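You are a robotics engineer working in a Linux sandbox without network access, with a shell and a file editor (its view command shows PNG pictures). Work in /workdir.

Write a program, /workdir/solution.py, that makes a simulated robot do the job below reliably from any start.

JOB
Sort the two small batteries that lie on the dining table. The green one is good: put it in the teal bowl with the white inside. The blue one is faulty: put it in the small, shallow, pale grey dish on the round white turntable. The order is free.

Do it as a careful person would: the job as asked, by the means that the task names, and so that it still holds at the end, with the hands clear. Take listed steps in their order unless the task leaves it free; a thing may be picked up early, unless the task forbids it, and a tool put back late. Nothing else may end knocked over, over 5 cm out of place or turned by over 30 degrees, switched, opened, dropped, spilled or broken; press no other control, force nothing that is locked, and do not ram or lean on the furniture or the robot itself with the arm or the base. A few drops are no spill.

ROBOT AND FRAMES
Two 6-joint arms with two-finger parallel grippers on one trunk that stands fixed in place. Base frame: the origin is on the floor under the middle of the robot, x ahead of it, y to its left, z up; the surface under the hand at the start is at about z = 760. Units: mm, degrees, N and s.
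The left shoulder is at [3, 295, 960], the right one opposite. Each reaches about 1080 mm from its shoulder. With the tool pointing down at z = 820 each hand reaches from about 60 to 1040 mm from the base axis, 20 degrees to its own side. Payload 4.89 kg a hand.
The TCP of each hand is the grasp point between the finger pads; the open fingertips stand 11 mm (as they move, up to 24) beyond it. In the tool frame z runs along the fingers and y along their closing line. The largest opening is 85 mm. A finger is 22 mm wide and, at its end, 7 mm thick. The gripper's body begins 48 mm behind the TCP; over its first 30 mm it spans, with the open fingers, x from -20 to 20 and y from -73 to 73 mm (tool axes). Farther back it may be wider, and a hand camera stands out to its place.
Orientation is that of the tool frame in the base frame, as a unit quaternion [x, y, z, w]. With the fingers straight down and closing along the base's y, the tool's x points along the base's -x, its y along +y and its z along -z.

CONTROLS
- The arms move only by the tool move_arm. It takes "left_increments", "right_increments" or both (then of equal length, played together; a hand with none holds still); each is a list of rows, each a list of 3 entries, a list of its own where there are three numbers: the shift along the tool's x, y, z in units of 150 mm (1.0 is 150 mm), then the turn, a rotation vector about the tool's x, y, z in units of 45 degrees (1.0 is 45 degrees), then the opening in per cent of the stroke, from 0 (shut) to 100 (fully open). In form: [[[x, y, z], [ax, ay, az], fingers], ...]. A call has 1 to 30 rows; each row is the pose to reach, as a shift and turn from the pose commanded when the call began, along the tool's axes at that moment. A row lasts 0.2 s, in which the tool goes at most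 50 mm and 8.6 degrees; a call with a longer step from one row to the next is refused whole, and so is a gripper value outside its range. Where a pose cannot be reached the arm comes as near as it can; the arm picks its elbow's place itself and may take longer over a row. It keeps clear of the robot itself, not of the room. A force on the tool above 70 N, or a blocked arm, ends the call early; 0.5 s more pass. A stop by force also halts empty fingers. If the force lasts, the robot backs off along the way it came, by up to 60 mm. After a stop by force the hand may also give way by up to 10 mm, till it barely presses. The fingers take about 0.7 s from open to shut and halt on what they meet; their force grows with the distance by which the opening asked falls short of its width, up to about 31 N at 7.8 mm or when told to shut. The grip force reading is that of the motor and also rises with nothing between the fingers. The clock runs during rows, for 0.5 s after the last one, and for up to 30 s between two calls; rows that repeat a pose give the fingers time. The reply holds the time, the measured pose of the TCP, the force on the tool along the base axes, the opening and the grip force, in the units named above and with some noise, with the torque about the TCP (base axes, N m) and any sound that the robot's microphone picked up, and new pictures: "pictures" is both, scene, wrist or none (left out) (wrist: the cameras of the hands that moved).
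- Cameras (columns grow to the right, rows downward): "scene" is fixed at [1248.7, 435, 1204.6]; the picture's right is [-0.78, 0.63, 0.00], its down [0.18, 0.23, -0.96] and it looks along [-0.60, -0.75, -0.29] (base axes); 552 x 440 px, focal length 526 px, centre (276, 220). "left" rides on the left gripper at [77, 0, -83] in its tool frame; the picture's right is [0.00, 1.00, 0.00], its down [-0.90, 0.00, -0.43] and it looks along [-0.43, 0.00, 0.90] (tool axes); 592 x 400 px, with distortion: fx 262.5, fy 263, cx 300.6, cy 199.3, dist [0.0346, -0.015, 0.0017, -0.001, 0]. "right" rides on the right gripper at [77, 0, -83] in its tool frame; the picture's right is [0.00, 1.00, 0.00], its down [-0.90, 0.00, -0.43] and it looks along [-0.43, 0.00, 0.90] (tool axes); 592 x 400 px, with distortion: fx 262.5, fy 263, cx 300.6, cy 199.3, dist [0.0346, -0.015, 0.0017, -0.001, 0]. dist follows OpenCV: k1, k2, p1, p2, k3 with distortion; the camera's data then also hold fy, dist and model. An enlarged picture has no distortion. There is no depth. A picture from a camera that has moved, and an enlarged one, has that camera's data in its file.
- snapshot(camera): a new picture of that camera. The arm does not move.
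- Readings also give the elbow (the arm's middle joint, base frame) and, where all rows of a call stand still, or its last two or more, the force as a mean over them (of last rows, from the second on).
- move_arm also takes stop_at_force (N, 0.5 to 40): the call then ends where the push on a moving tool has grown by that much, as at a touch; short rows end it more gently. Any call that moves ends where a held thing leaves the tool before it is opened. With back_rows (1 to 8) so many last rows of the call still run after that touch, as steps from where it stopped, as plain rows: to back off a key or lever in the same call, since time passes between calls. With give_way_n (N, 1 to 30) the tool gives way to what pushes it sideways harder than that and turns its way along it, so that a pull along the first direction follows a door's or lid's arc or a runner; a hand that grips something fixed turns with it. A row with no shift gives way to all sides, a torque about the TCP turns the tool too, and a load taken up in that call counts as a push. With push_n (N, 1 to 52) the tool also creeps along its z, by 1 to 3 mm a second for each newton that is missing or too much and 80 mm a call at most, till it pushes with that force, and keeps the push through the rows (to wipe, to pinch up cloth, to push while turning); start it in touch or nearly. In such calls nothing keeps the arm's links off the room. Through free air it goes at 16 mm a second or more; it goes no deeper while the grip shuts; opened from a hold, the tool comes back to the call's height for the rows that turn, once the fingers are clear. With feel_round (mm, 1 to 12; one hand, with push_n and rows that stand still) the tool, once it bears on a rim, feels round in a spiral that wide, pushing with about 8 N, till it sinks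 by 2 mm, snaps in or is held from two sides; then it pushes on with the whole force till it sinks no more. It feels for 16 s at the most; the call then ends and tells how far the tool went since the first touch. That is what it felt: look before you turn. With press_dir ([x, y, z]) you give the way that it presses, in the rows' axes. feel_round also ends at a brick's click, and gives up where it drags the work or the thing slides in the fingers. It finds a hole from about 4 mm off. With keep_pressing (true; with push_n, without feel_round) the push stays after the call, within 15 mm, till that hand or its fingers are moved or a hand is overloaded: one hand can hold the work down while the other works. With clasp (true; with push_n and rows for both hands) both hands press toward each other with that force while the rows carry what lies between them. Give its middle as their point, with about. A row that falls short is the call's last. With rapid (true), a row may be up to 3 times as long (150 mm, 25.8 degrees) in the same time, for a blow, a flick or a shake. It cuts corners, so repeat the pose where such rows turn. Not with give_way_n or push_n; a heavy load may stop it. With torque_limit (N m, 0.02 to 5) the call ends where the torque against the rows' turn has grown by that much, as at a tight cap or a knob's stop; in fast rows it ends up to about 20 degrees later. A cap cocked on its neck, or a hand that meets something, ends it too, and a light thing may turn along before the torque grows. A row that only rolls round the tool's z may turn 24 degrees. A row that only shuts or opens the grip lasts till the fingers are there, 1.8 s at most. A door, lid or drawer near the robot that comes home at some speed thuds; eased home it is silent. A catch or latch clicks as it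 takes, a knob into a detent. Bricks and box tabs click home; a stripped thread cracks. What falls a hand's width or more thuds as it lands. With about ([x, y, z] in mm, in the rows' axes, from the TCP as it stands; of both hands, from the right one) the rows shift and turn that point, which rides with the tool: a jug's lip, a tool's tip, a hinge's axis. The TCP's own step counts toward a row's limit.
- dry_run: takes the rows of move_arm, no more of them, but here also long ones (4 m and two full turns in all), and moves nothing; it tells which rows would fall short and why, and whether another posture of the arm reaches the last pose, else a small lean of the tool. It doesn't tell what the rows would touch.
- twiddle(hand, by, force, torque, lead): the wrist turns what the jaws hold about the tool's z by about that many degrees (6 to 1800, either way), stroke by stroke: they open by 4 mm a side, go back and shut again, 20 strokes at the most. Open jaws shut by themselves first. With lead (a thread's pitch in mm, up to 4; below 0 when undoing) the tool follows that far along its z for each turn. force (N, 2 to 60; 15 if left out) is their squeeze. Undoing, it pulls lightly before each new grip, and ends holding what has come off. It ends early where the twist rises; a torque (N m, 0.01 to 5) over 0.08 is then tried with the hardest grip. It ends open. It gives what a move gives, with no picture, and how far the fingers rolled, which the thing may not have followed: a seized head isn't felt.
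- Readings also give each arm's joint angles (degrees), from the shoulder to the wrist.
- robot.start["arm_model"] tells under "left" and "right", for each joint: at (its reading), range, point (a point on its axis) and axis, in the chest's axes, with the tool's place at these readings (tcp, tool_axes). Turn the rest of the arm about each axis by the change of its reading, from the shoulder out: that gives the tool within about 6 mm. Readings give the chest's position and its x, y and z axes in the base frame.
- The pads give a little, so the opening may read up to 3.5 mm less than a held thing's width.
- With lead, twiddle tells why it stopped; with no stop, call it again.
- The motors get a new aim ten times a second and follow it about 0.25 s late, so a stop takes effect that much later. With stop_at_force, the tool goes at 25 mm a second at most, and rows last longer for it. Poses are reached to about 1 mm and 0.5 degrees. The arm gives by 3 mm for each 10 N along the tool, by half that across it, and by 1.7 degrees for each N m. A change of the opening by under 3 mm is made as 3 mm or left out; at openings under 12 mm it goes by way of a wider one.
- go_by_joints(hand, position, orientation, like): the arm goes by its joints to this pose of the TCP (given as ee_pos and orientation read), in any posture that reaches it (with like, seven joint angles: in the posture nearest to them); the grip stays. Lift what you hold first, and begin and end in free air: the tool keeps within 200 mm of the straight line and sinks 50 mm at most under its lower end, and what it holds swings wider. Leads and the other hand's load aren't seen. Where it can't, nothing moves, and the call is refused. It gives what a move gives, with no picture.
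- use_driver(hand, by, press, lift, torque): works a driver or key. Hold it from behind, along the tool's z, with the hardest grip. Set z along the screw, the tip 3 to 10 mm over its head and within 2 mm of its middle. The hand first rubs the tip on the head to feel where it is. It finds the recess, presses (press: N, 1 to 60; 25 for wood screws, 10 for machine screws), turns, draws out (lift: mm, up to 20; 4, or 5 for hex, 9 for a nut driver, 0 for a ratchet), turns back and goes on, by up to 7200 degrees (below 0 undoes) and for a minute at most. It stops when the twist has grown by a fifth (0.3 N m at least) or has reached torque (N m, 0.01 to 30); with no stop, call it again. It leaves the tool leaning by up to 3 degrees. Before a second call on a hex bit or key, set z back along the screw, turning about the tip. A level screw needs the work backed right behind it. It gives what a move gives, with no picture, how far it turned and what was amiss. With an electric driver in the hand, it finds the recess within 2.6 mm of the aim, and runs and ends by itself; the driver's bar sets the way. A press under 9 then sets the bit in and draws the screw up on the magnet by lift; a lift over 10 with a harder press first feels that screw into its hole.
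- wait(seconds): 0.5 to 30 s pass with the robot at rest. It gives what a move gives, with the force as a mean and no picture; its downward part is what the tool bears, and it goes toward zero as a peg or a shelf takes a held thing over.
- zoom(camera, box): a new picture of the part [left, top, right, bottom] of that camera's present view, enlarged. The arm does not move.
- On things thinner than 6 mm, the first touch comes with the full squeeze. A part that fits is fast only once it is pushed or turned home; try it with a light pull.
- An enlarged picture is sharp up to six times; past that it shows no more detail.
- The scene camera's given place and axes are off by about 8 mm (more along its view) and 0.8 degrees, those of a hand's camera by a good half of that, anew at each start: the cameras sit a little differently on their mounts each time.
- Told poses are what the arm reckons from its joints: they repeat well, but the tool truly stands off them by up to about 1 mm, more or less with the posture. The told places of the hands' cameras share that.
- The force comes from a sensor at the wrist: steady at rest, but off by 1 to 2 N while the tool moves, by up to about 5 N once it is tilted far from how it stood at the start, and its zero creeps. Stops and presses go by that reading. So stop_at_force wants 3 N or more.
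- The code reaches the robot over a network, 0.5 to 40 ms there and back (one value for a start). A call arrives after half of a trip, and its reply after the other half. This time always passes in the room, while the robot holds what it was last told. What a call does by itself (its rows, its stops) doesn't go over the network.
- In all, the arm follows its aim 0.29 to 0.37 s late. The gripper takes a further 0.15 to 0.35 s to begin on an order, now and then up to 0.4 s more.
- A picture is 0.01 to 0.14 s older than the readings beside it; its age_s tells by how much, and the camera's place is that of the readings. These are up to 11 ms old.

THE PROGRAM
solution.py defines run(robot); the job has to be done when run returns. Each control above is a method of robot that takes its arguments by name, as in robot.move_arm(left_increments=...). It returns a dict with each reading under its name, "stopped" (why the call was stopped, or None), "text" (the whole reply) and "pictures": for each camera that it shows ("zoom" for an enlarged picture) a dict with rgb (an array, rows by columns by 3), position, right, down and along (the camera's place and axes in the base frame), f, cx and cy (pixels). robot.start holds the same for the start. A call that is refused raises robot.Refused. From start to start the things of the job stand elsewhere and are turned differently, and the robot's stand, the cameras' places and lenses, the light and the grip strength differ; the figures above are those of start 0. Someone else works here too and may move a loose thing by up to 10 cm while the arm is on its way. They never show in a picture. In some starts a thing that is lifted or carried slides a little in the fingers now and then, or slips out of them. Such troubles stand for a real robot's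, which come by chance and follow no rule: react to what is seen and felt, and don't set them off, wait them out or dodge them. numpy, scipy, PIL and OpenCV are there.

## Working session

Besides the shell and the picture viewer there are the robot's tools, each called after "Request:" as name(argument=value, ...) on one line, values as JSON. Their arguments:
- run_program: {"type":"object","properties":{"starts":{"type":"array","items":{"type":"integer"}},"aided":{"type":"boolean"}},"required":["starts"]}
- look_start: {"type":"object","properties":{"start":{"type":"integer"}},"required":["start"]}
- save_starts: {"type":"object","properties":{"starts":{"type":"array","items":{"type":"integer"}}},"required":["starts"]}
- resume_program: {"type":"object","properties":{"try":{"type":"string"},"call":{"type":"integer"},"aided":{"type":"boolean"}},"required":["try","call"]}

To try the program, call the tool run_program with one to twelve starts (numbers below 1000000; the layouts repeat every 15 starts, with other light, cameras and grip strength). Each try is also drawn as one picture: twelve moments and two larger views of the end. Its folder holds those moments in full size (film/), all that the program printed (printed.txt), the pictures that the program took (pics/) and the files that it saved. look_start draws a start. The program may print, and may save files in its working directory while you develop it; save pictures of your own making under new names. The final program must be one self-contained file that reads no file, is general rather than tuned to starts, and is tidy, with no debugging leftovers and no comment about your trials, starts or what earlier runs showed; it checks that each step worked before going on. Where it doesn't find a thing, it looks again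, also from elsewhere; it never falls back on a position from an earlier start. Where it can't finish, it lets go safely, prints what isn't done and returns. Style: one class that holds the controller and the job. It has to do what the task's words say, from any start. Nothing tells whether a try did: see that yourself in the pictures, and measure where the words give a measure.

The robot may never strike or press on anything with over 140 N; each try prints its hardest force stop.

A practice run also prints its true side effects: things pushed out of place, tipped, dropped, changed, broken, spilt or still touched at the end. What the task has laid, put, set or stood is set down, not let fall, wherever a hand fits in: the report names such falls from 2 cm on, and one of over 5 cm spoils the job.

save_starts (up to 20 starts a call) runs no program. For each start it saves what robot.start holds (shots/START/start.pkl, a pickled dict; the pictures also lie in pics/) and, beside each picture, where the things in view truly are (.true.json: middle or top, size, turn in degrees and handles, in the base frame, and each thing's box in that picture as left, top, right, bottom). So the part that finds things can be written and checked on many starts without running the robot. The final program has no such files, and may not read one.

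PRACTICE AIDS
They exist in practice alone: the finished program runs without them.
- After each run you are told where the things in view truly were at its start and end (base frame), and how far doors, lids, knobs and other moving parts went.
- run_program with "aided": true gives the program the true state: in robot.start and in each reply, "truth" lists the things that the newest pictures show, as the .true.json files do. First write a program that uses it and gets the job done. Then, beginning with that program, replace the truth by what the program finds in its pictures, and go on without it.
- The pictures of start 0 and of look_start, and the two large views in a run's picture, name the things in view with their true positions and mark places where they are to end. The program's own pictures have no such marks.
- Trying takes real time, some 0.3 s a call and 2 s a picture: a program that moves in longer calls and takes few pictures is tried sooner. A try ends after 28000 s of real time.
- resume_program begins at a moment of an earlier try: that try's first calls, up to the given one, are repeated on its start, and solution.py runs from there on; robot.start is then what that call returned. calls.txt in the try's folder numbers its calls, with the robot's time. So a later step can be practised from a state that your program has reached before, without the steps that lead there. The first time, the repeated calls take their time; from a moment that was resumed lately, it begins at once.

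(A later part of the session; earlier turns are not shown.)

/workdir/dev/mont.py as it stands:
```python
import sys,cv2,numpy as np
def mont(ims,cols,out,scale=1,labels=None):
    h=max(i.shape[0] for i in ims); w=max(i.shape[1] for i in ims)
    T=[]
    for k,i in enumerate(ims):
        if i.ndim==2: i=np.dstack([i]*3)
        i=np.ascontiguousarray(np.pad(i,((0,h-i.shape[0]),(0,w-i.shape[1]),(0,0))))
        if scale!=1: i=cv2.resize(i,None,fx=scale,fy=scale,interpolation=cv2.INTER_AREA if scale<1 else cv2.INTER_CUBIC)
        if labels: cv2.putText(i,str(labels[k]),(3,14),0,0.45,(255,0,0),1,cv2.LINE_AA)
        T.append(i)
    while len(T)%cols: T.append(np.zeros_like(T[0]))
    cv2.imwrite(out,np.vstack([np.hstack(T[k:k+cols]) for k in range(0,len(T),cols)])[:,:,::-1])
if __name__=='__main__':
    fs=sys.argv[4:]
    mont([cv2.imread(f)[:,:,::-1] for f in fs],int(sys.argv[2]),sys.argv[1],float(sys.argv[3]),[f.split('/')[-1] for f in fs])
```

Request:
run_program(starts=[0,1,2,4,5,10,13,6], aided=true)

```text
start 0: the program ran to its end; ended at 64 s after 54 calls; force stops 0; side effects: none; picture: runs/004_start0/film.png
truly, at the start (base frame, mm): rechargeable battery middle [742.0, -105.0, 767.0], turned -45.0 degrees; bowl middle [601.0, -318.0, 791.0], turned -45.0 degrees; rechargeable battery middle [471.0, -180.0, 767.0], turned -160.0 degrees; trinket dish middle [998.0, -256.0, 810.0], turned -115.0 degrees
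truly, at the end (base frame, mm): rechargeable battery middle [602.0, -318.0, 771.0], turned 11.0 degrees; bowl middle [601.0, -318.0, 791.0], turned -45.0 degrees; rechargeable battery middle [997.0, -254.0, 805.0], turned -166.0 degrees; trinket dish middle [998.0, -256.0, 810.0], turned -115.0 degrees; pepper shaker middle [969.0, -146.0, 821.0], turned 45.0 degrees; glass teapot lid middle [976.0, -480.0, 862.0], turned -45.0 degrees
truly, parts that move: lazy susan turntable turns from 0 (shut) to 360 (open) degrees: -70 at the start, -70 to -70 on the way, -70 at the end
e [ 470.9 -179.7  784.5] [470.8, -179.9, 784.5] gap 38.4 F [-0.1, -0.1, -0.1] t 44.9 
look bottom_blue [('rech', [602.0, -318.0, 771.0], 11.0, 0), ('bowl', [601.0, -318.0, 791.0], -45.0, 0), ('rech', [471.0, -180.0, 767.0], -160.0, 0), ('trin', [998.0, -256.0, 810.0], -115.0, 0)]
fingers 0 14.1 30.9 [-0.6, 0.1, 0.0] None 46.5
move [ 470.8 -179.9  814.6] [470.6, -180.1, 814.8] gap 14.1 F [-0.3, 0.1, -0.5] t 47.6 
look held_blue [('rech', [602.0, -318.0, 771.0], 11.0, 0), ('bowl', [601.0, -318.0, 791.0], -45.0, 0), ('rech', [471.0, -180.0, 797.0], -160.0, 1), ('trin', [998.0, -256.0, 810.0], -115.0, 0)]
move [ 470.6 -180.1  900. ] [470.5, -179.9, 899.9] gap 14.1 F [-0.7, 0.1, -0.6] t 48.9 
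move [ 991.9 -257.1  900. ] [991.6, -256.9, 900.8] gap 14.1 F [-1.0, -0.1, 0.0] t 52.8 
look above_trinket [('rech', [602.0, -318.0, 771.0], 11.0, 0), ('bowl', [601.0, -318.0, 791.0], -45.0, 0), ('rech', [998.0, -256.0, 884.0], -170.0, 20), ('trin', [998.0, -256.0, 810.0], -115.0, 0)]
move [ 991.9 -257.1  870. ] [992.2, -256.4, 870.6] gap 14.1 F [-0.8, 0.0, 0.3] t 53.8 
look near_trinket [('rech', [602.0, -318.0, 771.0], 11.0, 0), ('bowl', [601.0, -318.0, 791.0], -45.0, 0), ('rech', [998.0, -255.0, 853.0], -170.0, 20), ('trin', [998.0, -256.0, 810.0], -115.0, 0)]
move [ 991.9 -257.1  815. ] [992.0, -257.5, 829.1] gap 14.1 F [-0.2, 0.2, 1.3] t 58.3 stopped in row 20 (right hand): the force on the tool changed by as much as was asked; the commanded pose now lies on the row's line, as far along as 
look touch_trinket [('rech', [602.0, -318.0, 771.0], 11.0, 0), ('bowl', [601.0, -318.0, 791.0], -45.0, 0), ('rech', [998.0, -256.0, 812.0], -170.0, 20), ('trin', [998.0, -256.0, 810.0], -115.0, 0)]
fingers 26 26.2 0.1 [-0.4, 0.1, 0.7] None 59.7
look open_trinket [('rech', [602.0, -318.0, 771.0], 11.0, 0), ('bowl', [601.0, -318.0, 791.0], -45.0, 0), ('rech', [997.0, -254.0, 805.0], -166.0, 0), ('trin', [998.0, -256.0, 810.0], -115.0, 0)]
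move [ 991.9 -257.1  920. ] [992.2, -256.9, 919.3] gap 26.2 F [-0.1, -0.1, -0.5] t 61.8 
look after_trinket [('rech', [602.0, -318.0, 771.0], 11.0, 0), ('bowl', [601.0, -318.0, 791.0], -45.0, 0), ('rech', [997.0, -254.0, 805.0], -166.0, 0), ('trin', [998.0, -256.0, 810.0], -115.0, 0)]
move [ 720 -200 1050] [719.0, -199.1, 1050.3] gap 26.2 F [0.2, 0.1, -0.3] t 64.3 
look end [('rech', [602.0, -318.0, 771.0], 11.0, 0), ('bowl', [601.0, -318.0, 791.0], -45.0, 0), ('rech', [997.0, -254.0, 805.0], -166.0, 0), ('trin', [998.0, -256.0, 810.0], -115.0, 0)]

start 1: the program ran to its end; ended at 68 s after 61 calls; force stops 0; side effects: none; picture: runs/004_start1/film.png
truly, at the start (base frame, mm): rechargeable battery middle [742.0, -176.0, 767.0], turned -45.0 degrees; bowl middle [601.0, -389.0, 791.0], turned -45.0 degrees; rechargeable battery middle [531.0, -267.0, 767.0], turned 136.0 degrees; trinket dish middle [998.0, -327.0, 810.0], turned -115.0 degrees
truly, at the end (base frame, mm): rechargeable battery middle [601.0, -389.0, 771.0], turned 3.0 degrees; bowl middle [601.0, -389.0, 791.0], turned -45.0 degrees; rechargeable battery middle [997.0, -327.0, 805.0], turned -174.0 degrees; trinket dish middle [998.0, -327.0, 810.0], turned -115.0 degrees; pepper shaker middle [969.0, -216.0, 821.0], turned 45.0 degrees
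truly, parts that move: lazy susan turntable turns from 0 (shut) to 360 (open) degrees: -70 at the start, -70 to -70 on the way, -70 at the end
r along as t
move [ 531.4 -266.9  785.2] [531.6, -266.9, 785.0] gap 38.3 F [-0.2, 0.2, 0.4] t 48.5 
look bottom_blue [('rech', [601.0, -389.0, 771.0], 3.0, 0), ('bowl', [601.0, -389.0, 791.0], -45.0, 0), ('rech', [531.0, -267.0, 767.0], 136.0, 0), ('trin', [998.0, -327.0, 810.0], -115.0, 0)]
fingers 0 14.0 20.8 [0.4, 0.2, 0.2] None 50.1
move [ 531.7 -266.9  815.1] [530.8, -267.0, 815.1] gap 14.0 F [-0.1, 0.1, -0.5] t 51.4 
look held_blue [('rech', [601.0, -389.0, 771.0], 3.0, 0), ('bowl', [601.0, -389.0, 791.0], -45.0, 0), ('rech', [531.0, -267.0, 797.0], 136.0, 0), ('trin', [998.0, -327.0, 810.0], -115.0, 0)]
move [ 530.8 -267.   900. ] [531.0, -267.0, 899.6] gap 14.0 F [0.0, 0.2, -0.5] t 52.7 
move [ 991.9 -327.6  900. ] [992.1, -326.2, 901.0] gap 14.0 F [0.1, -0.4, 0.3] t 56.2 
look above_trinket [('rech', [601.0, -389.0, 771.0], 3.0, 0), ('bowl', [601.0, -389.0, 791.0], -45.0, 0), ('rech', [998.0, -325.0, 883.0], -174.0, 20), ('trin', [998.0, -327.0, 810.0], -115.0, 0)]
move [ 991.9 -327.6  870. ] [992.5, -327.2, 870.7] gap 14.0 F [0.2, -0.9, 0.4] t 57.1 
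look near_trinket [('rech', [601.0, -389.0, 771.0], 3.0, 0), ('bowl', [601.0, -389.0, 791.0], -45.0, 0), ('rech', [999.0, -326.0, 853.0], -174.0, 20), ('trin', [998.0, -327.0, 810.0], -115.0, 0)]
move [ 991.9 -327.6  815. ] [991.7, -327.5, 830.1] gap 14.0 F [0.8, -0.8, 1.4] t 61.8 stopped in row 20 (right hand): the force on the tool changed by as much as was asked; the commanded pose now lies on the row's line, as far along as 
look touch_trinket [('rech', [601.0, -389.0, 771.0], 3.0, 0), ('bowl', [601.0, -389.0, 791.0], -45.0, 0), ('rech', [998.0, -327.0, 812.0], -174.0, 20), ('trin', [998.0, -327.0, 810.0], -115.0, 0)]
fingers 26 26.5 0.0 [0.6, -1.0, 0.9] None 63.1
look open_trinket [('rech', [601.0, -389.0, 771.0], 3.0, 0), ('bowl', [601.0, -389.0, 791.0], -45.0, 0), ('rech', [997.0, -327.0, 805.0], -174.0, 0), ('trin', [998.0, -327.0, 810.0], -115.0, 0)]
move [ 991.9 -327.6  920. ] [991.3, -327.8, 919.9] gap 26.5 F [0.2, -0.6, 0.3] t 65.1 
look after_trinket [('rech', [601.0, -389.0, 771.0], 3.0, 0), ('bowl', [601.0, -389.0, 791.0], -45.0, 0), ('rech', [997.0, -327.0, 805.0], -174.0, 0), ('trin', [998.0, -327.0, 810.0], -115.0, 0)]
move [ 720 -200 1050] [719.3, -200.9, 1049.7] gap 26.5 F [0.1, -0.2, -0.3] t 67.8 
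look end [('rech', [601.0, -389.0, 771.0], 3.0, 0), ('bowl', [601.0, -389.0, 791.0], -45.0, 0), ('rech', [997.0, -327.0, 805.0], -174.0, 0), ('trin', [998.0, -327.0, 810.0], -115.0, 0)]

start 2: the program ran to its end; ended at 65 s after 62 calls; force stops 0; side effects: none; picture: runs/004_start2/film.png
truly, at the start (base frame, mm): rechargeable battery middle [742.0, -106.0, 767.0], turned -45.0 degrees; bowl middle [601.0, -318.0, 791.0], turned -45.0 degrees; rechargeable battery middle [628.0, -194.0, 767.0], turned 154.0 degrees; trinket dish middle [998.0, -256.0, 810.0], turned -115.0 degrees; glass teapot lid middle [976.0, -481.0, 862.0], turned -45.0 degrees
truly, at the end (base frame, mm): rechargeable battery middle [601.0, -318.0, 771.0], turned 11.0 degrees; bowl middle [601.0, -318.0, 791.0], turned -45.0 degrees; rechargeable battery middle [997.0, -256.0, 805.0], turned -169.0 degrees; trinket dish middle [998.0, -257.0, 810.0], turned -115.0 degrees; pepper shaker middle [969.0, -146.0, 821.0], turned 45.0 degrees; glass teapot lid middle [976.0, -481.0, 862.0], turned -45.0 degrees
truly, parts that move: lazy susan turntable turns from 0 (shut) to 360 (open) degrees: -70 at the start, -70 to -70 on the way, -70 at the end
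g as t
move [ 590.  -158.   783.9] [589.9, -157.8, 784.1] gap 38.5 F [-0.1, 0.1, 0.3] t 47.9 
look bottom_blue [('rech', [601.0, -318.0, 771.0], 11.0, 0), ('bowl', [601.0, -318.0, 791.0], -45.0, 0), ('rech', [589.0, -158.0, 767.0], 153.0, 0), ('trin', [998.0, -256.0, 810.0], -115.0, 0)]
fingers 0 14.0 23.7 [0.2, 0.1, 0.0] None 49.4
move [ 589.9 -157.8  814.1] [589.5, -158.2, 814.0] gap 13.6 F [0.1, 0.3, -0.3] t 50.4 
look held_blue [('rech', [601.0, -318.0, 771.0], 11.0, 0), ('bowl', [601.0, -318.0, 791.0], -45.0, 0), ('rech', [589.0, -158.0, 794.0], 153.0, 3), ('trin', [998.0, -256.0, 810.0], -115.0, 0)]
move [ 589.5 -158.2  900. ] [589.7, -158.1, 900.7] gap 14.0 F [0.2, -0.1, -0.6] t 51.6 
move [ 991.9 -257.1  900. ] [991.1, -258.9, 900.1] gap 13.6 F [-1.5, 0.1, 0.0] t 54.6 
look above_trinket [('rech', [601.0, -318.0, 771.0], 11.0, 0), ('bowl', [601.0, -318.0, 791.0], -45.0, 0), ('rech', [997.0, -258.0, 882.0], -170.0, 22), ('trin', [998.0, -256.0, 810.0], -115.0, 0)]
move [ 991.9 -257.1  870. ] [992.1, -256.3, 870.0] gap 13.6 F [-1.5, 0.6, 0.5] t 55.5 
look near_trinket [('rech', [601.0, -318.0, 771.0], 11.0, 0), ('bowl', [601.0, -318.0, 791.0], -45.0, 0), ('rech', [998.0, -256.0, 852.0], -170.0, 22), ('trin', [998.0, -256.0, 810.0], -115.0, 0)]
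move [ 991.9 -257.1  815. ] [992.5, -257.3, 830.2] gap 13.6 F [-1.3, 0.6, 1.8] t 59.7 stopped in row 19 (right hand): the force on the tool changed by as much as was asked; the commanded pose now lies on the row's line, as far along as 
look touch_trinket [('rech', [601.0, -318.0, 771.0], 11.0, 0), ('bowl', [601.0, -318.0, 791.0], -45.0, 0), ('rech', [998.0, -256.0, 812.0], -170.0, 22), ('trin', [998.0, -257.0, 810.0], -115.0, 0)]
fingers 26 26.2 0.0 [-1.1, 0.2, 1.1] None 61.0
look open_trinket [('rech', [601.0, -318.0, 771.0], 11.0, 0), ('bowl', [601.0, -318.0, 791.0], -45.0, 0), ('rech', [997.0, -256.0, 805.0], -169.0, 0), ('trin', [998.0, -257.0, 810.0], -115.0, 0)]
move [ 991.9 -257.1  920. ] [991.6, -256.7, 920.1] gap 26.2 F [-0.9, 0.0, 0.1] t 62.8 
look after_trinket [('rech', [601.0, -318.0, 771.0], 11.0, 0), ('bowl', [601.0, -318.0, 791.0], -45.0, 0), ('rech', [997.0, -256.0, 805.0], -169.0, 0), ('trin', [998.0, -257.0, 810.0], -115.0, 0)]
move [ 720 -200 1050] [720.1, -200.6, 1049.8] gap 26.2 F [0.3, 0.2, 0.0] t 65.4 
look end [('rech', [601.0, -318.0, 771.0], 11.0, 0), ('bowl', [601.0, -318.0, 791.0], -45.0, 0), ('rech', [997.0, -256.0, 805.0], -169.0, 0), ('trin', [998.0, -257.0, 810.0], -115.0, 0)]

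start 4: the program ran to its end; ended at 60 s after 54 calls; force stops 0; side effects: none; picture: runs/004_start4/film.png
truly, at the start (base frame, mm): rechargeable battery middle [777.0, -70.0, 767.0], turned -45.0 degrees; bowl middle [637.0, -283.0, 791.0], turned -45.0 degrees; rechargeable battery middle [662.0, -116.0, 767.0], turned -140.0 degrees; trinket dish middle [1033.0, -221.0, 810.0], turned -115.0 degrees; glass teapot lid middle [1011.0, -445.0, 862.0], turned -45.0 degrees
truly, at the end (base frame, mm): rechargeable battery middle [638.0, -283.0, 771.0], turned 13.0 degrees; bowl middle [637.0, -283.0, 791.0], turned -45.0 degrees; rechargeable battery middle [1034.0, -220.0, 805.0], turned -167.0 degrees; trinket dish middle [1033.0, -221.0, 810.0], turned -115.0 degrees; pepper shaker middle [1005.0, -110.0, 821.0], turned 45.0 degrees; glass teapot lid middle [1011.0, -445.0, 862.0], turned -45.0 degrees
truly, parts that move: lazy susan turntable turns from 0 (shut) to 360 (open) degrees: -70 at the start, -70 to -70 on the way, -70 at the end
-115.8  784.8] [662.0, -116.1, 785.0] gap 38.4 F [0.4, 0.3, 0.5] t 42.1 
look bottom_blue [('rech', [638.0, -283.0, 771.0], 13.0, 0), ('bowl', [637.0, -283.0, 791.0], -45.0, 0), ('rech', [662.0, -116.0, 767.0], -140.0, 0), ('trin', [1033.0, -221.0, 810.0], -115.0, 0)]
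fingers 0 14.0 35.6 [0.1, 0.3, 0.5] None 43.6
move [ 662.  -116.1  815. ] [662.2, -116.3, 814.6] gap 14.0 F [0.7, 0.4, 0.8] t 44.7 
look held_blue [('rech', [638.0, -283.0, 771.0], 13.0, 0), ('bowl', [637.0, -283.0, 791.0], -45.0, 0), ('rech', [662.0, -117.0, 796.0], -140.0, 1), ('trin', [1033.0, -221.0, 810.0], -115.0, 0)]
move [ 662.2 -116.3  900. ] [661.8, -116.2, 900.1] gap 14.0 F [-0.1, -0.2, 0.1] t 45.9 
move [1024.7 -222.7  900. ] [1023.8, -225.2, 901.0] gap 14.0 F [-0.4, 1.3, -0.4] t 48.8 
look above_trinket [('rech', [638.0, -283.0, 771.0], 13.0, 0), ('bowl', [637.0, -283.0, 791.0], -45.0, 0), ('rech', [1032.0, -224.0, 885.0], -169.0, 28), ('trin', [1033.0, -221.0, 810.0], -115.0, 0)]
move [1024.7 -222.7  870. ] [1025.4, -222.0, 870.8] gap 14.0 F [0.5, 0.9, -0.1] t 49.6 
look near_trinket [('rech', [638.0, -283.0, 771.0], 13.0, 0), ('bowl', [637.0, -283.0, 791.0], -45.0, 0), ('rech', [1034.0, -220.0, 854.0], -168.0, 28), ('trin', [1033.0, -221.0, 810.0], -115.0, 0)]
move [1024.7 -222.7  815. ] [1024.9, -222.7, 831.0] gap 14.0 F [-0.3, 0.4, 1.7] t 54.0 stopped in row 19 (right hand): the force on the tool changed by as much as was asked; the commanded pose now lies on the row's line, as far along as 
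look touch_trinket [('rech', [638.0, -283.0, 771.0], 13.0, 0), ('bowl', [637.0, -283.0, 791.0], -45.0, 0), ('rech', [1033.0, -221.0, 815.0], -168.0, 28), ('trin', [1033.0, -221.0, 810.0], -115.0, 0)]
fingers 26 26.5 0.1 [0.1, 0.4, 0.9] None 55.3
look open_trinket [('rech', [638.0, -283.0, 771.0], 13.0, 0), ('bowl', [637.0, -283.0, 791.0], -45.0, 0), ('rech', [1034.0, -220.0, 805.0], -167.0, 0), ('trin', [1033.0, -221.0, 810.0], -115.0, 0)]
move [1024.7 -222.7  920. ] [1024.6, -222.5, 919.8] gap 26.5 F [0.0, 0.9, -0.1] t 57.2 
look after_trinket [('rech', [638.0, -283.0, 771.0], 13.0, 0), ('bowl', [637.0, -283.0, 791.0], -45.0, 0), ('rech', [1034.0, -220.0, 805.0], -167.0, 0), ('trin', [1033.0, -221.0, 810.0], -115.0, 0)]
move [ 720 -200 1050] [720.2, -198.2, 1049.1] gap 26.5 F [-0.2, -0.2, 0.2] t 59.8 
look end [('rech', [638.0, -283.0, 771.0], 13.0, 0), ('bowl', [637.0, -283.0, 791.0], -45.0, 0), ('rech', [1034.0, -220.0, 805.0], -167.0, 0), ('trin', [1033.0, -221.0, 810.0], -115.0, 0)]

start 5: the program ran to its end; ended at 64 s after 54 calls; force stops 0; side effects: none; picture: runs/004_start5/film.png
truly, at the start (base frame, mm): rechargeable battery middle [742.0, -105.0, 767.0], turned -45.0 degrees; bowl middle [601.0, -318.0, 791.0], turned -45.0 degrees; rechargeable battery middle [475.0, -197.0, 767.0], turned -17.0 degrees; trinket dish middle [998.0, -256.0, 810.0], turned -115.0 degrees
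truly, at the end (base frame, mm): rechargeable battery middle [601.0, -318.0, 771.0], turned 10.0 degrees; bowl middle [601.0, -318.0, 791.0], turned -45.0 degrees; rechargeable battery middle [997.0, -256.0, 805.0], turned 11.0 degrees; trinket dish middle [998.0, -256.0, 810.0], turned -115.0 degrees; pepper shaker middle [969.0, -146.0, 821.0], turned 45.0 degrees; glass teapot lid middle [976.0, -480.0, 862.0], turned -45.0 degrees
truly, parts that move: lazy susan turntable turns from 0 (shut) to 360 (open) degrees: -70 at the start, -70 to -70 on the way, -70 at the end
g as t
move [ 475.7 -196.6  784.7] [475.5, -196.9, 784.9] gap 38.3 F [-0.4, -0.2, -0.7] t 45.4 
look bottom_blue [('rech', [601.0, -318.0, 771.0], 10.0, 0), ('bowl', [601.0, -318.0, 791.0], -45.0, 0), ('rech', [475.0, -197.0, 767.0], -17.0, 0), ('trin', [998.0, -256.0, 810.0], -115.0, 0)]
fingers 0 13.9 24.3 [-0.4, -0.1, -0.4] None 46.8
move [ 475.5 -197.   814.9] [475.1, -196.9, 814.3] gap 13.9 F [-0.2, -0.5, -1.4] t 48.0 
look held_blue [('rech', [601.0, -318.0, 771.0], 10.0, 0), ('bowl', [601.0, -318.0, 791.0], -45.0, 0), ('rech', [475.0, -197.0, 796.0], -17.0, 0), ('trin', [998.0, -256.0, 810.0], -115.0, 0)]
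move [ 475.1 -196.9  900. ] [474.8, -197.0, 900.3] gap 13.9 F [0.5, 0.1, -1.0] t 49.2 
move [ 991.9 -257.1  900. ] [992.0, -257.6, 901.1] gap 13.9 F [-0.6, 0.4, -0.2] t 52.8 
look above_trinket [('rech', [601.0, -318.0, 771.0], 10.0, 0), ('bowl', [601.0, -318.0, 791.0], -45.0, 0), ('rech', [998.0, -257.0, 884.0], 10.0, 20), ('trin', [998.0, -256.0, 810.0], -115.0, 0)]
move [ 991.9 -257.1  870. ] [992.2, -256.5, 870.6] gap 13.9 F [-0.5, -0.2, -0.7] t 53.6 
look near_trinket [('rech', [601.0, -318.0, 771.0], 10.0, 0), ('bowl', [601.0, -318.0, 791.0], -45.0, 0), ('rech', [998.0, -256.0, 853.0], 10.0, 20), ('trin', [998.0, -256.0, 810.0], -115.0, 0)]
move [ 991.9 -257.1  815. ] [992.1, -256.9, 829.5] gap 13.9 F [0.0, -0.3, 0.8] t 58.0 stopped in row 20 (right hand): the force on the tool changed by as much as was asked; the commanded pose now lies on the row's line, as far along as 
look touch_trinket [('rech', [601.0, -318.0, 771.0], 10.0, 0), ('bowl', [601.0, -318.0, 791.0], -45.0, 0), ('rech', [998.0, -256.0, 812.0], 10.0, 20), ('trin', [998.0, -256.0, 810.0], -115.0, 0)]
fingers 26 26.4 0.1 [0.1, -0.3, 0.1] None 59.2
look open_trinket [('rech', [601.0, -318.0, 771.0], 10.0, 0), ('bowl', [601.0, -318.0, 791.0], -45.0, 0), ('rech', [997.0, -256.0, 805.0], 11.0, 0), ('trin', [998.0, -256.0, 810.0], -115.0, 0)]
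move [ 991.9 -257.1  920. ] [991.6, -257.3, 920.1] gap 26.4 F [-0.4, -0.9, -0.6] t 61.2 
look after_trinket [('rech', [601.0, -318.0, 771.0], 10.0, 0), ('bowl', [601.0, -318.0, 791.0], -45.0, 0), ('rech', [997.0, -256.0, 805.0], 11.0, 0), ('trin', [998.0, -256.0, 810.0], -115.0, 0)]
move [ 720 -200 1050] [719.3, -199.8, 1049.2] gap 26.4 F [0.6, 0.1, -0.8] t 63.6 
look end [('rech', [601.0, -318.0, 771.0], 10.0, 0), ('bowl', [601.0, -318.0, 791.0], -45.0, 0), ('rech', [997.0, -256.0, 805.0], 11.0, 0), ('trin', [998.0, -256.0, 810.0], -115.0, 0)]

start 10: the program ran to its end; ended at 70 s after 63 calls; force stops 0; side effects: none; picture: runs/004_start10/film.png
truly, at the start (base frame, mm): rechargeable battery middle [777.0, -70.0, 767.0], turned -45.0 degrees; bowl middle [637.0, -283.0, 791.0], turned -45.0 degrees; rechargeable battery middle [572.0, -170.0, 767.0], turned -19.0 degrees; trinket dish middle [1033.0, -221.0, 810.0], turned -115.0 degrees
truly, at the end (base frame, mm): rechargeable battery middle [637.0, -284.0, 771.0], turned 13.0 degrees; bowl middle [637.0, -283.0, 791.0], turned -45.0 degrees; rechargeable battery middle [1032.0, -223.0, 805.0], turned 11.0 degrees; trinket dish middle [1033.0, -221.0, 810.0], turned -115.0 degrees; pepper shaker middle [1005.0, -110.0, 821.0], turned 45.0 degrees; glass teapot lid middle [1011.0, -445.0, 862.0], turned -45.0 degrees
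truly, parts that move: lazy susan turntable turns from 0 (shut) to 360 (open) degrees: -70 at the start, -70 to -70 on the way, -70 at the end
 [ 572.7 -170.   785.1] [572.3, -170.2, 785.1] gap 38.3 F [0.0, 0.0, 0.1] t 51.6 
look bottom_blue [('rech', [637.0, -284.0, 771.0], 13.0, 0), ('bowl', [637.0, -283.0, 791.0], -45.0, 0), ('rech', [572.0, -170.0, 767.0], -19.0, 0), ('trin', [1033.0, -221.0, 810.0], -115.0, 0)]
fingers 0 14.0 22.4 [0.2, -0.1, 0.2] None 52.9
move [ 572.3 -170.2  815.2] [572.3, -169.8, 815.5] gap 14.0 F [-0.3, -0.3, -0.4] t 54.0 
look held_blue [('rech', [637.0, -284.0, 771.0], 13.0, 0), ('bowl', [637.0, -283.0, 791.0], -45.0, 0), ('rech', [571.0, -170.0, 797.0], -19.0, 1), ('trin', [1033.0, -221.0, 810.0], -115.0, 0)]
move [ 572.3 -169.8  900. ] [572.0, -169.8, 899.7] gap 14.0 F [-0.3, 0.3, -0.8] t 55.3 
move [1024.7 -222.7  900. ] [1024.6, -222.8, 900.6] gap 14.0 F [-0.2, 0.4, -0.2] t 58.8 
look above_trinket [('rech', [637.0, -284.0, 771.0], 13.0, 0), ('bowl', [637.0, -283.0, 791.0], -45.0, 0), ('rech', [1032.0, -222.0, 883.0], 11.0, 28), ('trin', [1033.0, -221.0, 810.0], -115.0, 0)]
move [1024.7 -222.7  870. ] [1024.8, -222.9, 869.4] gap 14.0 F [-0.3, 0.5, 0.5] t 59.7 
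look near_trinket [('rech', [637.0, -284.0, 771.0], 13.0, 0), ('bowl', [637.0, -283.0, 791.0], -45.0, 0), ('rech', [1032.0, -223.0, 852.0], 12.0, 28), ('trin', [1033.0, -221.0, 810.0], -115.0, 0)]
move [1024.7 -222.7  815. ] [1025.2, -223.0, 832.1] gap 14.0 F [-0.4, 0.8, 0.8] t 64.0 stopped in row 19 (right hand): the force on the tool changed by as much as was asked; the commanded pose now lies on the row's line, as far along as 
look touch_trinket [('rech', [637.0, -284.0, 771.0], 13.0, 0), ('bowl', [637.0, -283.0, 791.0], -45.0, 0), ('rech', [1032.0, -223.0, 815.0], 12.0, 28), ('trin', [1033.0, -221.0, 810.0], -115.0, 0)]
fingers 26 26.5 0.1 [-0.3, 0.8, 0.5] None 65.3
look open_trinket [('rech', [637.0, -284.0, 771.0], 13.0, 0), ('bowl', [637.0, -283.0, 791.0], -45.0, 0), ('rech', [1032.0, -223.0, 805.0], 11.0, 0), ('trin', [1033.0, -221.0, 810.0], -115.0, 0)]
move [1024.7 -222.7  920. ] [1024.7, -222.7, 919.8] gap 26.5 F [-0.5, 0.5, -0.4] t 67.2 
look after_trinket [('rech', [637.0, -284.0, 771.0], 13.0, 0), ('bowl', [637.0, -283.0, 791.0], -45.0, 0), ('rech', [1032.0, -223.0, 805.0], 11.0, 0), ('trin', [1033.0, -221.0, 810.0], -115.0, 0)]
move [ 720 -200 1050] [719.1, -201.1, 1049.6] gap 26.5 F [0.4, 0.3, -0.4] t 69.9 
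look end [('rech', [637.0, -284.0, 771.0], 13.0, 0), ('bowl', [637.0, -283.0, 791.0], -45.0, 0), ('rech', [1032.0, -223.0, 805.0], 11.0, 0), ('trin', [1033.0, -221.0, 810.0], -115.0, 0)]

start 13: the program ran to its end; ended at 66 s after 55 calls; force stops 0; side effects: none; picture: runs/004_start13/film.png
truly, at the start (base frame, mm): rechargeable battery middle [742.0, -105.0, 767.0], turned -45.0 degrees; bowl middle [601.0, -318.0, 791.0], turned -45.0 degrees; rechargeable battery middle [526.0, -199.0, 767.0], turned 153.0 degrees; trinket dish middle [998.0, -256.0, 810.0], turned -115.0 degrees
truly, at the end (base frame, mm): rechargeable battery middle [601.0, -318.0, 771.0], turned 10.0 degrees; bowl middle [601.0, -318.0, 791.0], turned -45.0 degrees; rechargeable battery middle [996.0, -256.0, 805.0], turned -169.0 degrees; trinket dish middle [998.0, -256.0, 810.0], turned -115.0 degrees; pepper shaker middle [969.0, -146.0, 821.0], turned 45.0 degrees; glass teapot lid middle [976.0, -480.0, 862.0], turned -45.0 degrees
truly, parts that move: lazy susan turntable turns from 0 (shut) to 360 (open) degrees: -70 at the start, -70 to -70 on the way, -70 at the end
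25.7 -199.3  784.3] [525.6, -199.3, 784.4] gap 38.3 F [-0.3, -0.8, -0.3] t 46.4 
look bottom_blue [('rech', [601.0, -318.0, 771.0], 10.0, 0), ('bowl', [601.0, -318.0, 791.0], -45.0, 0), ('rech', [526.0, -199.0, 767.0], 153.0, 0), ('trin', [998.0, -256.0, 810.0], -115.0, 0)]
fingers 0 13.9 34.8 [-0.9, -0.5, -0.7] None 47.9
move [ 525.7 -199.3  814.4] [526.2, -198.8, 814.9] gap 13.9 F [0.3, -0.1, -0.2] t 49.0 
look held_blue [('rech', [601.0, -318.0, 771.0], 10.0, 0), ('bowl', [601.0, -318.0, 791.0], -45.0, 0), ('rech', [526.0, -199.0, 797.0], 153.0, 3), ('trin', [998.0, -256.0, 810.0], -115.0, 0)]
move [ 526.2 -198.8  900. ] [525.7, -199.4, 899.4] gap 13.9 F [-0.4, 0.2, -0.7] t 50.3 
move [ 991.9 -257.1  900. ] [992.1, -257.1, 901.1] gap 13.9 F [-2.6, -1.1, 0.4] t 53.8 
look above_trinket [('rech', [601.0, -318.0, 771.0], 10.0, 0), ('bowl', [601.0, -318.0, 791.0], -45.0, 0), ('rech', [998.0, -256.0, 884.0], -170.0, 20), ('trin', [998.0, -256.0, 810.0], -115.0, 0)]
move [ 991.9 -257.1  870. ] [991.8, -257.0, 870.4] gap 13.9 F [-2.7, -1.2, -0.1] t 54.6 
look near_trinket [('rech', [601.0, -318.0, 771.0], 10.0, 0), ('bowl', [601.0, -318.0, 791.0], -45.0, 0), ('rech', [998.0, -256.0, 854.0], -170.0, 20), ('trin', [998.0, -256.0, 810.0], -115.0, 0)]
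move [ 991.9 -257.1  815. ] [992.3, -256.9, 828.8] gap 13.9 F [-2.5, -1.0, 1.2] t 59.3 stopped in row 20 (right hand): the force on the tool changed by as much as was asked; the commanded pose now lies on the row's line, as far along as 
look touch_trinket [('rech', [601.0, -318.0, 771.0], 10.0, 0), ('bowl', [601.0, -318.0, 791.0], -45.0, 0), ('rech', [998.0, -256.0, 812.0], -170.0, 20), ('trin', [998.0, -256.0, 810.0], -115.0, 0)]
fingers 26 26.4 0.1 [-2.7, -0.6, 0.8] None 60.6
look open_trinket [('rech', [601.0, -318.0, 771.0], 10.0, 0), ('bowl', [601.0, -318.0, 791.0], -45.0, 0), ('rech', [996.0, -256.0, 805.0], -169.0, 0), ('trin', [998.0, -256.0, 810.0], -115.0, 0)]
move [ 991.9 -257.1  920. ] [992.2, -257.5, 919.9] gap 26.4 F [-2.5, -1.0, -0.3] t 62.7 
look after_trinket [('rech', [601.0, -318.0, 771.0], 10.0, 0), ('bowl', [601.0, -318.0, 791.0], -45.0, 0), ('rech', [996.0, -256.0, 805.0], -169.0, 0), ('trin', [998.0, -256.0, 810.0], -115.0, 0)]
move [ 720 -200 1050] [720.7, -199.0, 1048.9] gap 26.4 F [-0.5, -0.3, 0.2] t 66.1 
look end [('rech', [601.0, -318.0, 771.0], 10.0, 0), ('bowl', [601.0, -318.0, 791.0], -45.0, 0), ('rech', [996.0, -256.0, 805.0], -169.0, 0), ('trin', [998.0, -256.0, 810.0], -115.0, 0)]

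start 6: the program ran to its end; ended at 62 s after 54 calls; force stops 0; side effects: none; picture: runs/004_start6/film.png
truly, at the start (base frame, mm): rechargeable battery middle [777.0, -70.0, 767.0], turned -45.0 degrees; bowl middle [637.0, -283.0, 791.0], turned -45.0 degrees; rechargeable battery middle [521.0, -62.0, 767.0], turned 117.0 degrees; trinket dish middle [1033.0, -221.0, 810.0], turned -115.0 degrees
truly, at the end (base frame, mm): rechargeable battery middle [637.0, -283.0, 771.0], turned 14.0 degrees; bowl middle [637.0, -283.0, 791.0], turned -45.0 degrees; rechargeable battery middle [1032.0, -222.0, 805.0], turned -170.0 degrees; trinket dish middle [1033.0, -221.0, 810.0], turned -115.0 degrees; pepper shaker middle [1005.0, -110.0, 821.0], turned 45.0 degrees; glass teapot lid middle [1011.0, -445.0, 862.0], turned -45.0 degrees
truly, parts that move: lazy susan turntable turns from 0 (shut) to 360 (open) degrees: -70 at the start, -70 to -70 on the way, -70 at the end
521.5 -62.2 784.5] [521.4, -62.1, 784.5] gap 38.4 F [0.2, -0.3, 0.4] t 42.8 
look bottom_blue [('rech', [637.0, -283.0, 771.0], 14.0, 0), ('bowl', [637.0, -283.0, 791.0], -45.0, 0), ('rech', [521.0, -62.0, 767.0], 117.0, 0), ('trin', [1033.0, -221.0, 810.0], -115.0, 0)]
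fingers 0 14.0 40.3 [0.3, -0.2, 0.6] None 44.3
move [521.4 -62.1 814.5] [521.5, -62.1, 814.6] gap 14.0 F [0.6, 0.2, -0.4] t 45.5 
look held_blue [('rech', [637.0, -283.0, 771.0], 14.0, 0), ('bowl', [637.0, -283.0, 791.0], -45.0, 0), ('rech', [521.0, -62.0, 797.0], 117.0, 1), ('trin', [1033.0, -221.0, 810.0], -115.0, 0)]
move [521.5 -62.1 900. ] [520.7, -62.5, 899.9] gap 14.0 F [0.0, 0.3, -0.8] t 46.7 
move [1024.7 -222.7  900. ] [1024.3, -224.0, 901.5] gap 14.0 F [-0.7, -0.1, -0.7] t 50.5 
look above_trinket [('rech', [637.0, -283.0, 771.0], 14.0, 0), ('bowl', [637.0, -283.0, 791.0], -45.0, 0), ('rech', [1032.0, -223.0, 886.0], -168.0, 28), ('trin', [1033.0, -221.0, 810.0], -115.0, 0)]
move [1024.7 -222.7  870. ] [1024.5, -223.1, 870.6] gap 14.0 F [-0.1, -0.2, -0.8] t 51.4 
look near_trinket [('rech', [637.0, -283.0, 771.0], 14.0, 0), ('bowl', [637.0, -283.0, 791.0], -45.0, 0), ('rech', [1033.0, -222.0, 855.0], -168.0, 28), ('trin', [1033.0, -221.0, 810.0], -115.0, 0)]
move [1024.7 -222.7  815. ] [1024.5, -222.7, 830.5] gap 14.0 F [-0.5, -0.6, 0.1] t 55.8 stopped in row 19 (right hand): the force on the tool changed by as much as was asked; the commanded pose now lies on the row's line, as far along as 
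look touch_trinket [('rech', [637.0, -283.0, 771.0], 14.0, 0), ('bowl', [637.0, -283.0, 791.0], -45.0, 0), ('rech', [1032.0, -221.0, 815.0], -169.0, 28), ('trin', [1033.0, -221.0, 810.0], -115.0, 0)]
fingers 26 26.4 0.1 [-0.5, -0.7, -0.3] None 57.0
look open_trinket [('rech', [637.0, -283.0, 771.0], 14.0, 0), ('bowl', [637.0, -283.0, 791.0], -45.0, 0), ('rech', [1032.0, -222.0, 805.0], -170.0, 0), ('trin', [1033.0, -221.0, 810.0], -115.0, 0)]
move [1024.7 -222.7  920. ] [1024.6, -222.6, 920.0] gap 26.4 F [0.3, -0.4, -0.8] t 58.9 
look after_trinket [('rech', [637.0, -283.0, 771.0], 14.0, 0), ('bowl', [637.0, -283.0, 791.0], -45.0, 0), ('rech', [1032.0, -222.0, 805.0], -170.0, 0), ('trin', [1033.0, -221.0, 810.0], -115.0, 0)]
move [ 720 -200 1050] [718.9, -201.6, 1049.6] gap 26.4 F [0.4, 0.0, -0.7] t 61.7 
look end [('rech', [637.0, -283.0, 771.0], 14.0, 0), ('bowl', [637.0, -283.0, 791.0], -45.0, 0), ('rech', [1032.0, -222.0, 805.0], -170.0, 0), ('trin', [1033.0, -221.0, 810.0], -115.0, 0)]
```

```bash
cd /workdir; python3 - <<'E'
import pickle,numpy as np,cv2,sys,glob
sys.path.insert(0,'dev')
from mont import mont
from scipy.spatial.transform import Rotation as Rot
for f in sorted(glob.glob('runs/004_*/log.pkl')):
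    L=pickle.load(open(f,'rb')); out=[]; prev=None
    for l in L:
        B=[t for t in l['truth'] if 'battery' in t['name']]
        p=np.array(l['st']['right_ee_pos']); R=Rot.from_quat(l['st']['right_orientation'])
        if l['tag'].split('_')[0] in('held','touch'):
            b=min(B,key=lambda t:np.linalg.norm(t['centre']-p)); out.append('%s z%.0f %s'%(l['tag'][:9],p[2],np.round(R.inv().apply(b['centre']-p)).astype(int).tolist()))
        if l['tag'].split('_')[0] in('hover','low','bottom') and prev is not None:
            for a,b in zip(prev,B):
                if np.linalg.norm(np.array(a['centre'])-b['centre'])>4: out.append('MOVED at %s %s->%s'%(l['tag'],a['centre'][:2],b['centre'][:2]))
        prev=B
    print(f.split('/')[1],'; '.join(out))
ims=[];lab=[]
for s in (10,13):
    L=pickle.load(open(f'runs/004_start{s}/log.pkl','rb'))
    for tag in ('view3','bottom_blue','held_blue','touch_bowl','after_bowl','above_trinket','touch_trinket','after_trinket'):
        l=[l for l in L if l['tag']==tag][-1]; ims.append(l['pic']['rgb']); lab.append(f'{s} {tag}')
mont(ims,4,'dev/m.png',0.7,lab)
E
```

```text
004_start0 held_gree z815 [0, 0, 18]; touch_bow z789 [-1, 0, 18]; held_blue z815 [0, 0, 18]; touch_tri z829 [0, 0, 18]
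004_start1 MOVED at low_green [742.0, -176.0]->[699.0, -144.0]; MOVED at hover_green [699.0, -144.0]->[694.0, -141.0]; held_gree z816 [0, 0, 19]; touch_bow z789 [0, 0, 18]; held_blue z815 [0, 0, 18]; touch_tri z830 [0, 0, 19]
004_start10 MOVED at bottom_green [777.0, -70.0]->[733.0, -36.0]; held_gree z815 [-1, -1, 19]; touch_bow z789 [0, -1, 18]; held_blue z816 [1, -1, 19]; touch_tri z832 [2, -1, 18]
004_start13 held_gree z814 [0, 0, 18]; touch_bow z788 [0, 0, 18]; held_blue z815 [0, 0, 18]; touch_tri z829 [0, 0, 18]
004_start2 held_gree z814 [0, 0, 17]; touch_bow z788 [0, 0, 17]; MOVED at low_blue [628.0, -194.0]->[623.0, -189.0]; MOVED at hover_blue [623.0, -189.0]->[589.0, -158.0]; held_blue z814 [1, 0, 20]; touch_tri z830 [1, 0, 19]
004_start4 held_gree z815 [0, 0, 18]; touch_bow z789 [0, 0, 18]; held_blue z815 [0, 0, 19]; touch_tri z831 [0, 0, 18]
004_start5 held_gree z814 [0, 0, 18]; touch_bow z789 [0, 0, 18]; held_blue z814 [0, 0, 18]; touch_tri z830 [0, 0, 18]
004_start6 held_gree z814 [0, 0, 17]; touch_bow z789 [0, -1, 18]; held_blue z815 [0, 0, 18]; touch_tri z830 [0, 0, 17]
```

View /workdir/dev/m.png

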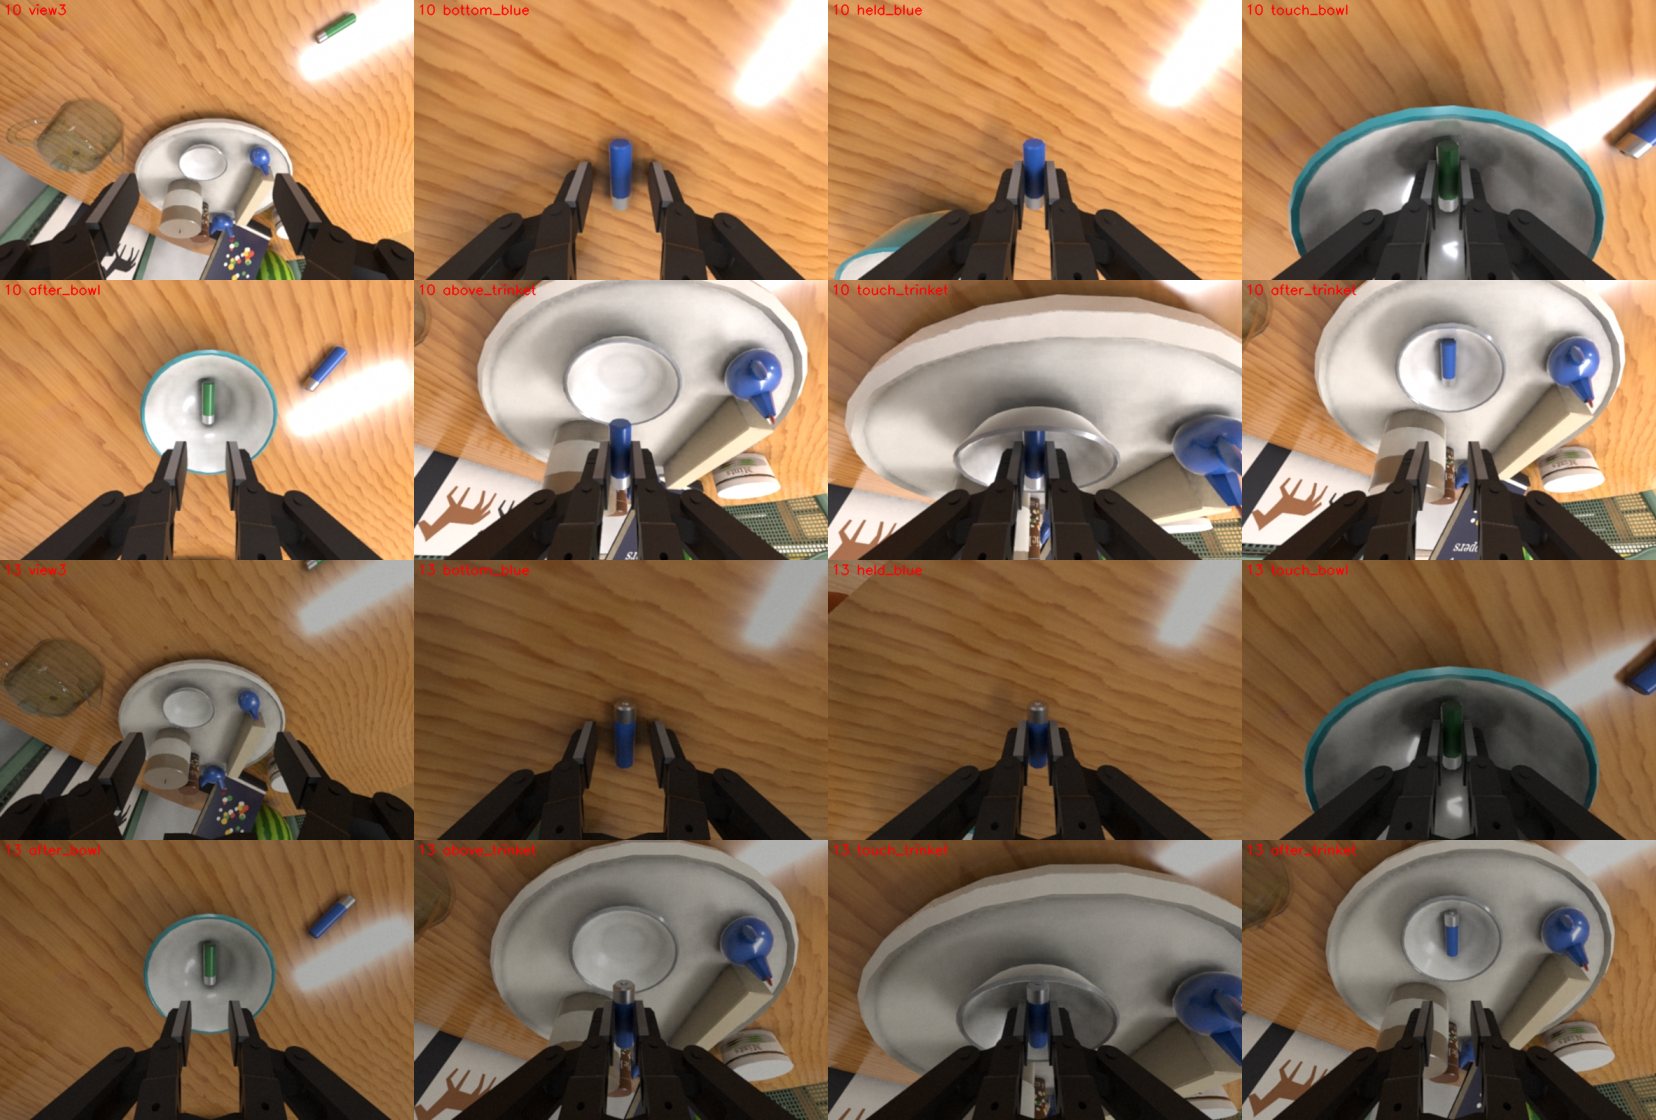

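```bash
cd /workdir; cat > dev/cal.py <<'E'
import pickle,numpy as np,cv2,glob,sys
from scipy.spatial.transform import Rotation as Rot
from scipy import ndimage
def project(pic,P):
    d=P-pic['position']; z=d@pic['along']; x=d@pic['right']/z; y=d@pic['down']/z
    k1,k2,p1,p2,k3=pic.get('dist',np.zeros(5)); r2=x*x+y*y; g=1+k1*r2+k2*r2*r2
    return pic['cx']+pic['f']*(x*g+2*p1*x*y+p2*(r2+2*x*x)), pic['cy']+pic.get('fy',pic['f'])*(y*g+p1*(r2+2*y*y)+2*p2*x*y)
def ext(g): return np.sqrt(57**2-((g-13)/2)**2)-32.7
def calib(l):
    pic=l['pic']; p=np.array(l['st']['right_ee_pos']); R=Rot.from_quat(l['st']['right_orientation']); g=l['st']['right_finger_gap']
    y,z=g/2,ext(g)
    edges=[((11,y+1,z),(11,y+6,z),(0,0,1)),((9,y,z),(-9,y,z),(0,0,1.5)),((-11,y,z-3),(-11,y,z-25),(-1.5,0,0)),((11,y+1,z),(11,y+6,z),(0,0,1))]
    pts=np.concatenate([np.linspace(a,b,6) for a,b,_ in edges]); out=np.repeat([o for *_,o in edges],6,0)
    pts=np.vstack([pts,pts*[1,-1,1]]); out=np.vstack([out,out])
    red=np.log(cv2.GaussianBlur(pic['rgb'][...,0].astype('f'),(0,0),1)+10)
    S=np.mgrid[-10:11,-10:11,-10:11].reshape(3,-1).T.astype(float)
    def lev(q):
        u,v=project(pic,p+R.apply(q)[None]-R.apply(S)[:,None]); return ndimage.map_coordinates(red,[v,u],order=1,mode='nearest')
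    sc=np.clip(lev(pts+out)-lev(pts-out),-1,1).mean(1); k=sc.argmax()
    return S[k],sc[k]
if __name__=='__main__':
  for f in sorted(glob.glob('runs/004_*/log.pkl')):
    L=pickle.load(open(f,'rb'))
    print(f.split('/')[1],' '.join('%s %s %.2f'%(l['tag'][:5],*calib(l)) for l in L if l['tag'] in('view1','view2','view3','hover_blue')))
E
python3 dev/cal.py
```

```text
004_start0 view1 [ 5.  1. -1.] 0.51 view2 [ 5.  2. -2.] 0.47 view3 [ 5.  2. -2.] 0.49 hover [4. 2. 0.] 0.36
004_start1 view1 [-6.  2.  7.] 0.52 view2 [-5.  2.  6.] 0.50 view3 [-5.  2.  5.] 0.39 hover [-7.  2.  8.] 0.25
004_start10 view1 [0. 2. 3.] 0.48 view2 [1. 2. 3.] 0.48 view3 [1. 2. 2.] 0.46 hover [-2.  2.  6.] 0.25
004_start13 view1 [2. 0. 0.] 0.44 view2 [ 3.  1. -2.] 0.44 view3 [ 3.  1. -2.] 0.47 hover [ 2.  0. -1.] 0.26
004_start2 view1 [-1.  2.  6.] 0.54 view2 [0. 3. 5.] 0.51 view3 [0. 2. 5.] 0.51 hover [-1.  3.  7.] 0.31 hover [-1.  3.  7.] 0.34 hover [0. 2. 5.] 0.30
004_start4 view1 [-4. -1.  7.] 0.51 view2 [-4. -1.  7.] 0.49 view3 [-4.  0.  7.] 0.49 hover [-5. -1.  6.] 0.41
004_start5 view1 [ 0.  2. 10.] 0.53 view2 [ 0.  2. 10.] 0.50 view3 [ 0.  1. 10.] 0.50 hover [ 0.  2. 10.] 0.40
004_start6 view1 [2. 5. 3.] 0.48 view2 [2. 4. 3.] 0.50 view3 [2. 5. 2.] 0.46 hover [2. 4. 3.] 0.25
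```

```bash
cd /workdir; cat > dev/tt.py <<'E'
import pickle,numpy as np,cv2,sys
sys.path.insert(0,'dev')
from cal import project,calib
from mont import mont
from scipy.spatial.transform import Rotation as Rot
L=pickle.load(open('runs/004_start10/log.pkl','rb'))
ims=[];lab=[]
for tag,z in (('view3',806),('after_trinket',806),('touch_trinket',806),('view3',812),('after_trinket',812),('touch_trinket',812)):
    l=[l for l in L if l['tag']==tag][-1]; pic=l['pic']
    X,Y=np.mgrid[920:1240:.8,-390:30:.8]
    u,v=project(pic,np.stack([X,Y,np.full_like(X,z)],-1))
    im=cv2.remap(pic['rgb'],u.astype('f'),v.astype('f'),cv2.INTER_LINEAR)
    for r in (170,180,190): cv2.circle(im,(int(210/.8),int(215/.8)),int(r/.8),(0,200,0),1)
    ims.append(im); lab.append(f'{tag} {z}')
mont(ims,3,'dev/m.png',1,lab)
E
python3 dev/tt.py
```

```text
(no output)
```

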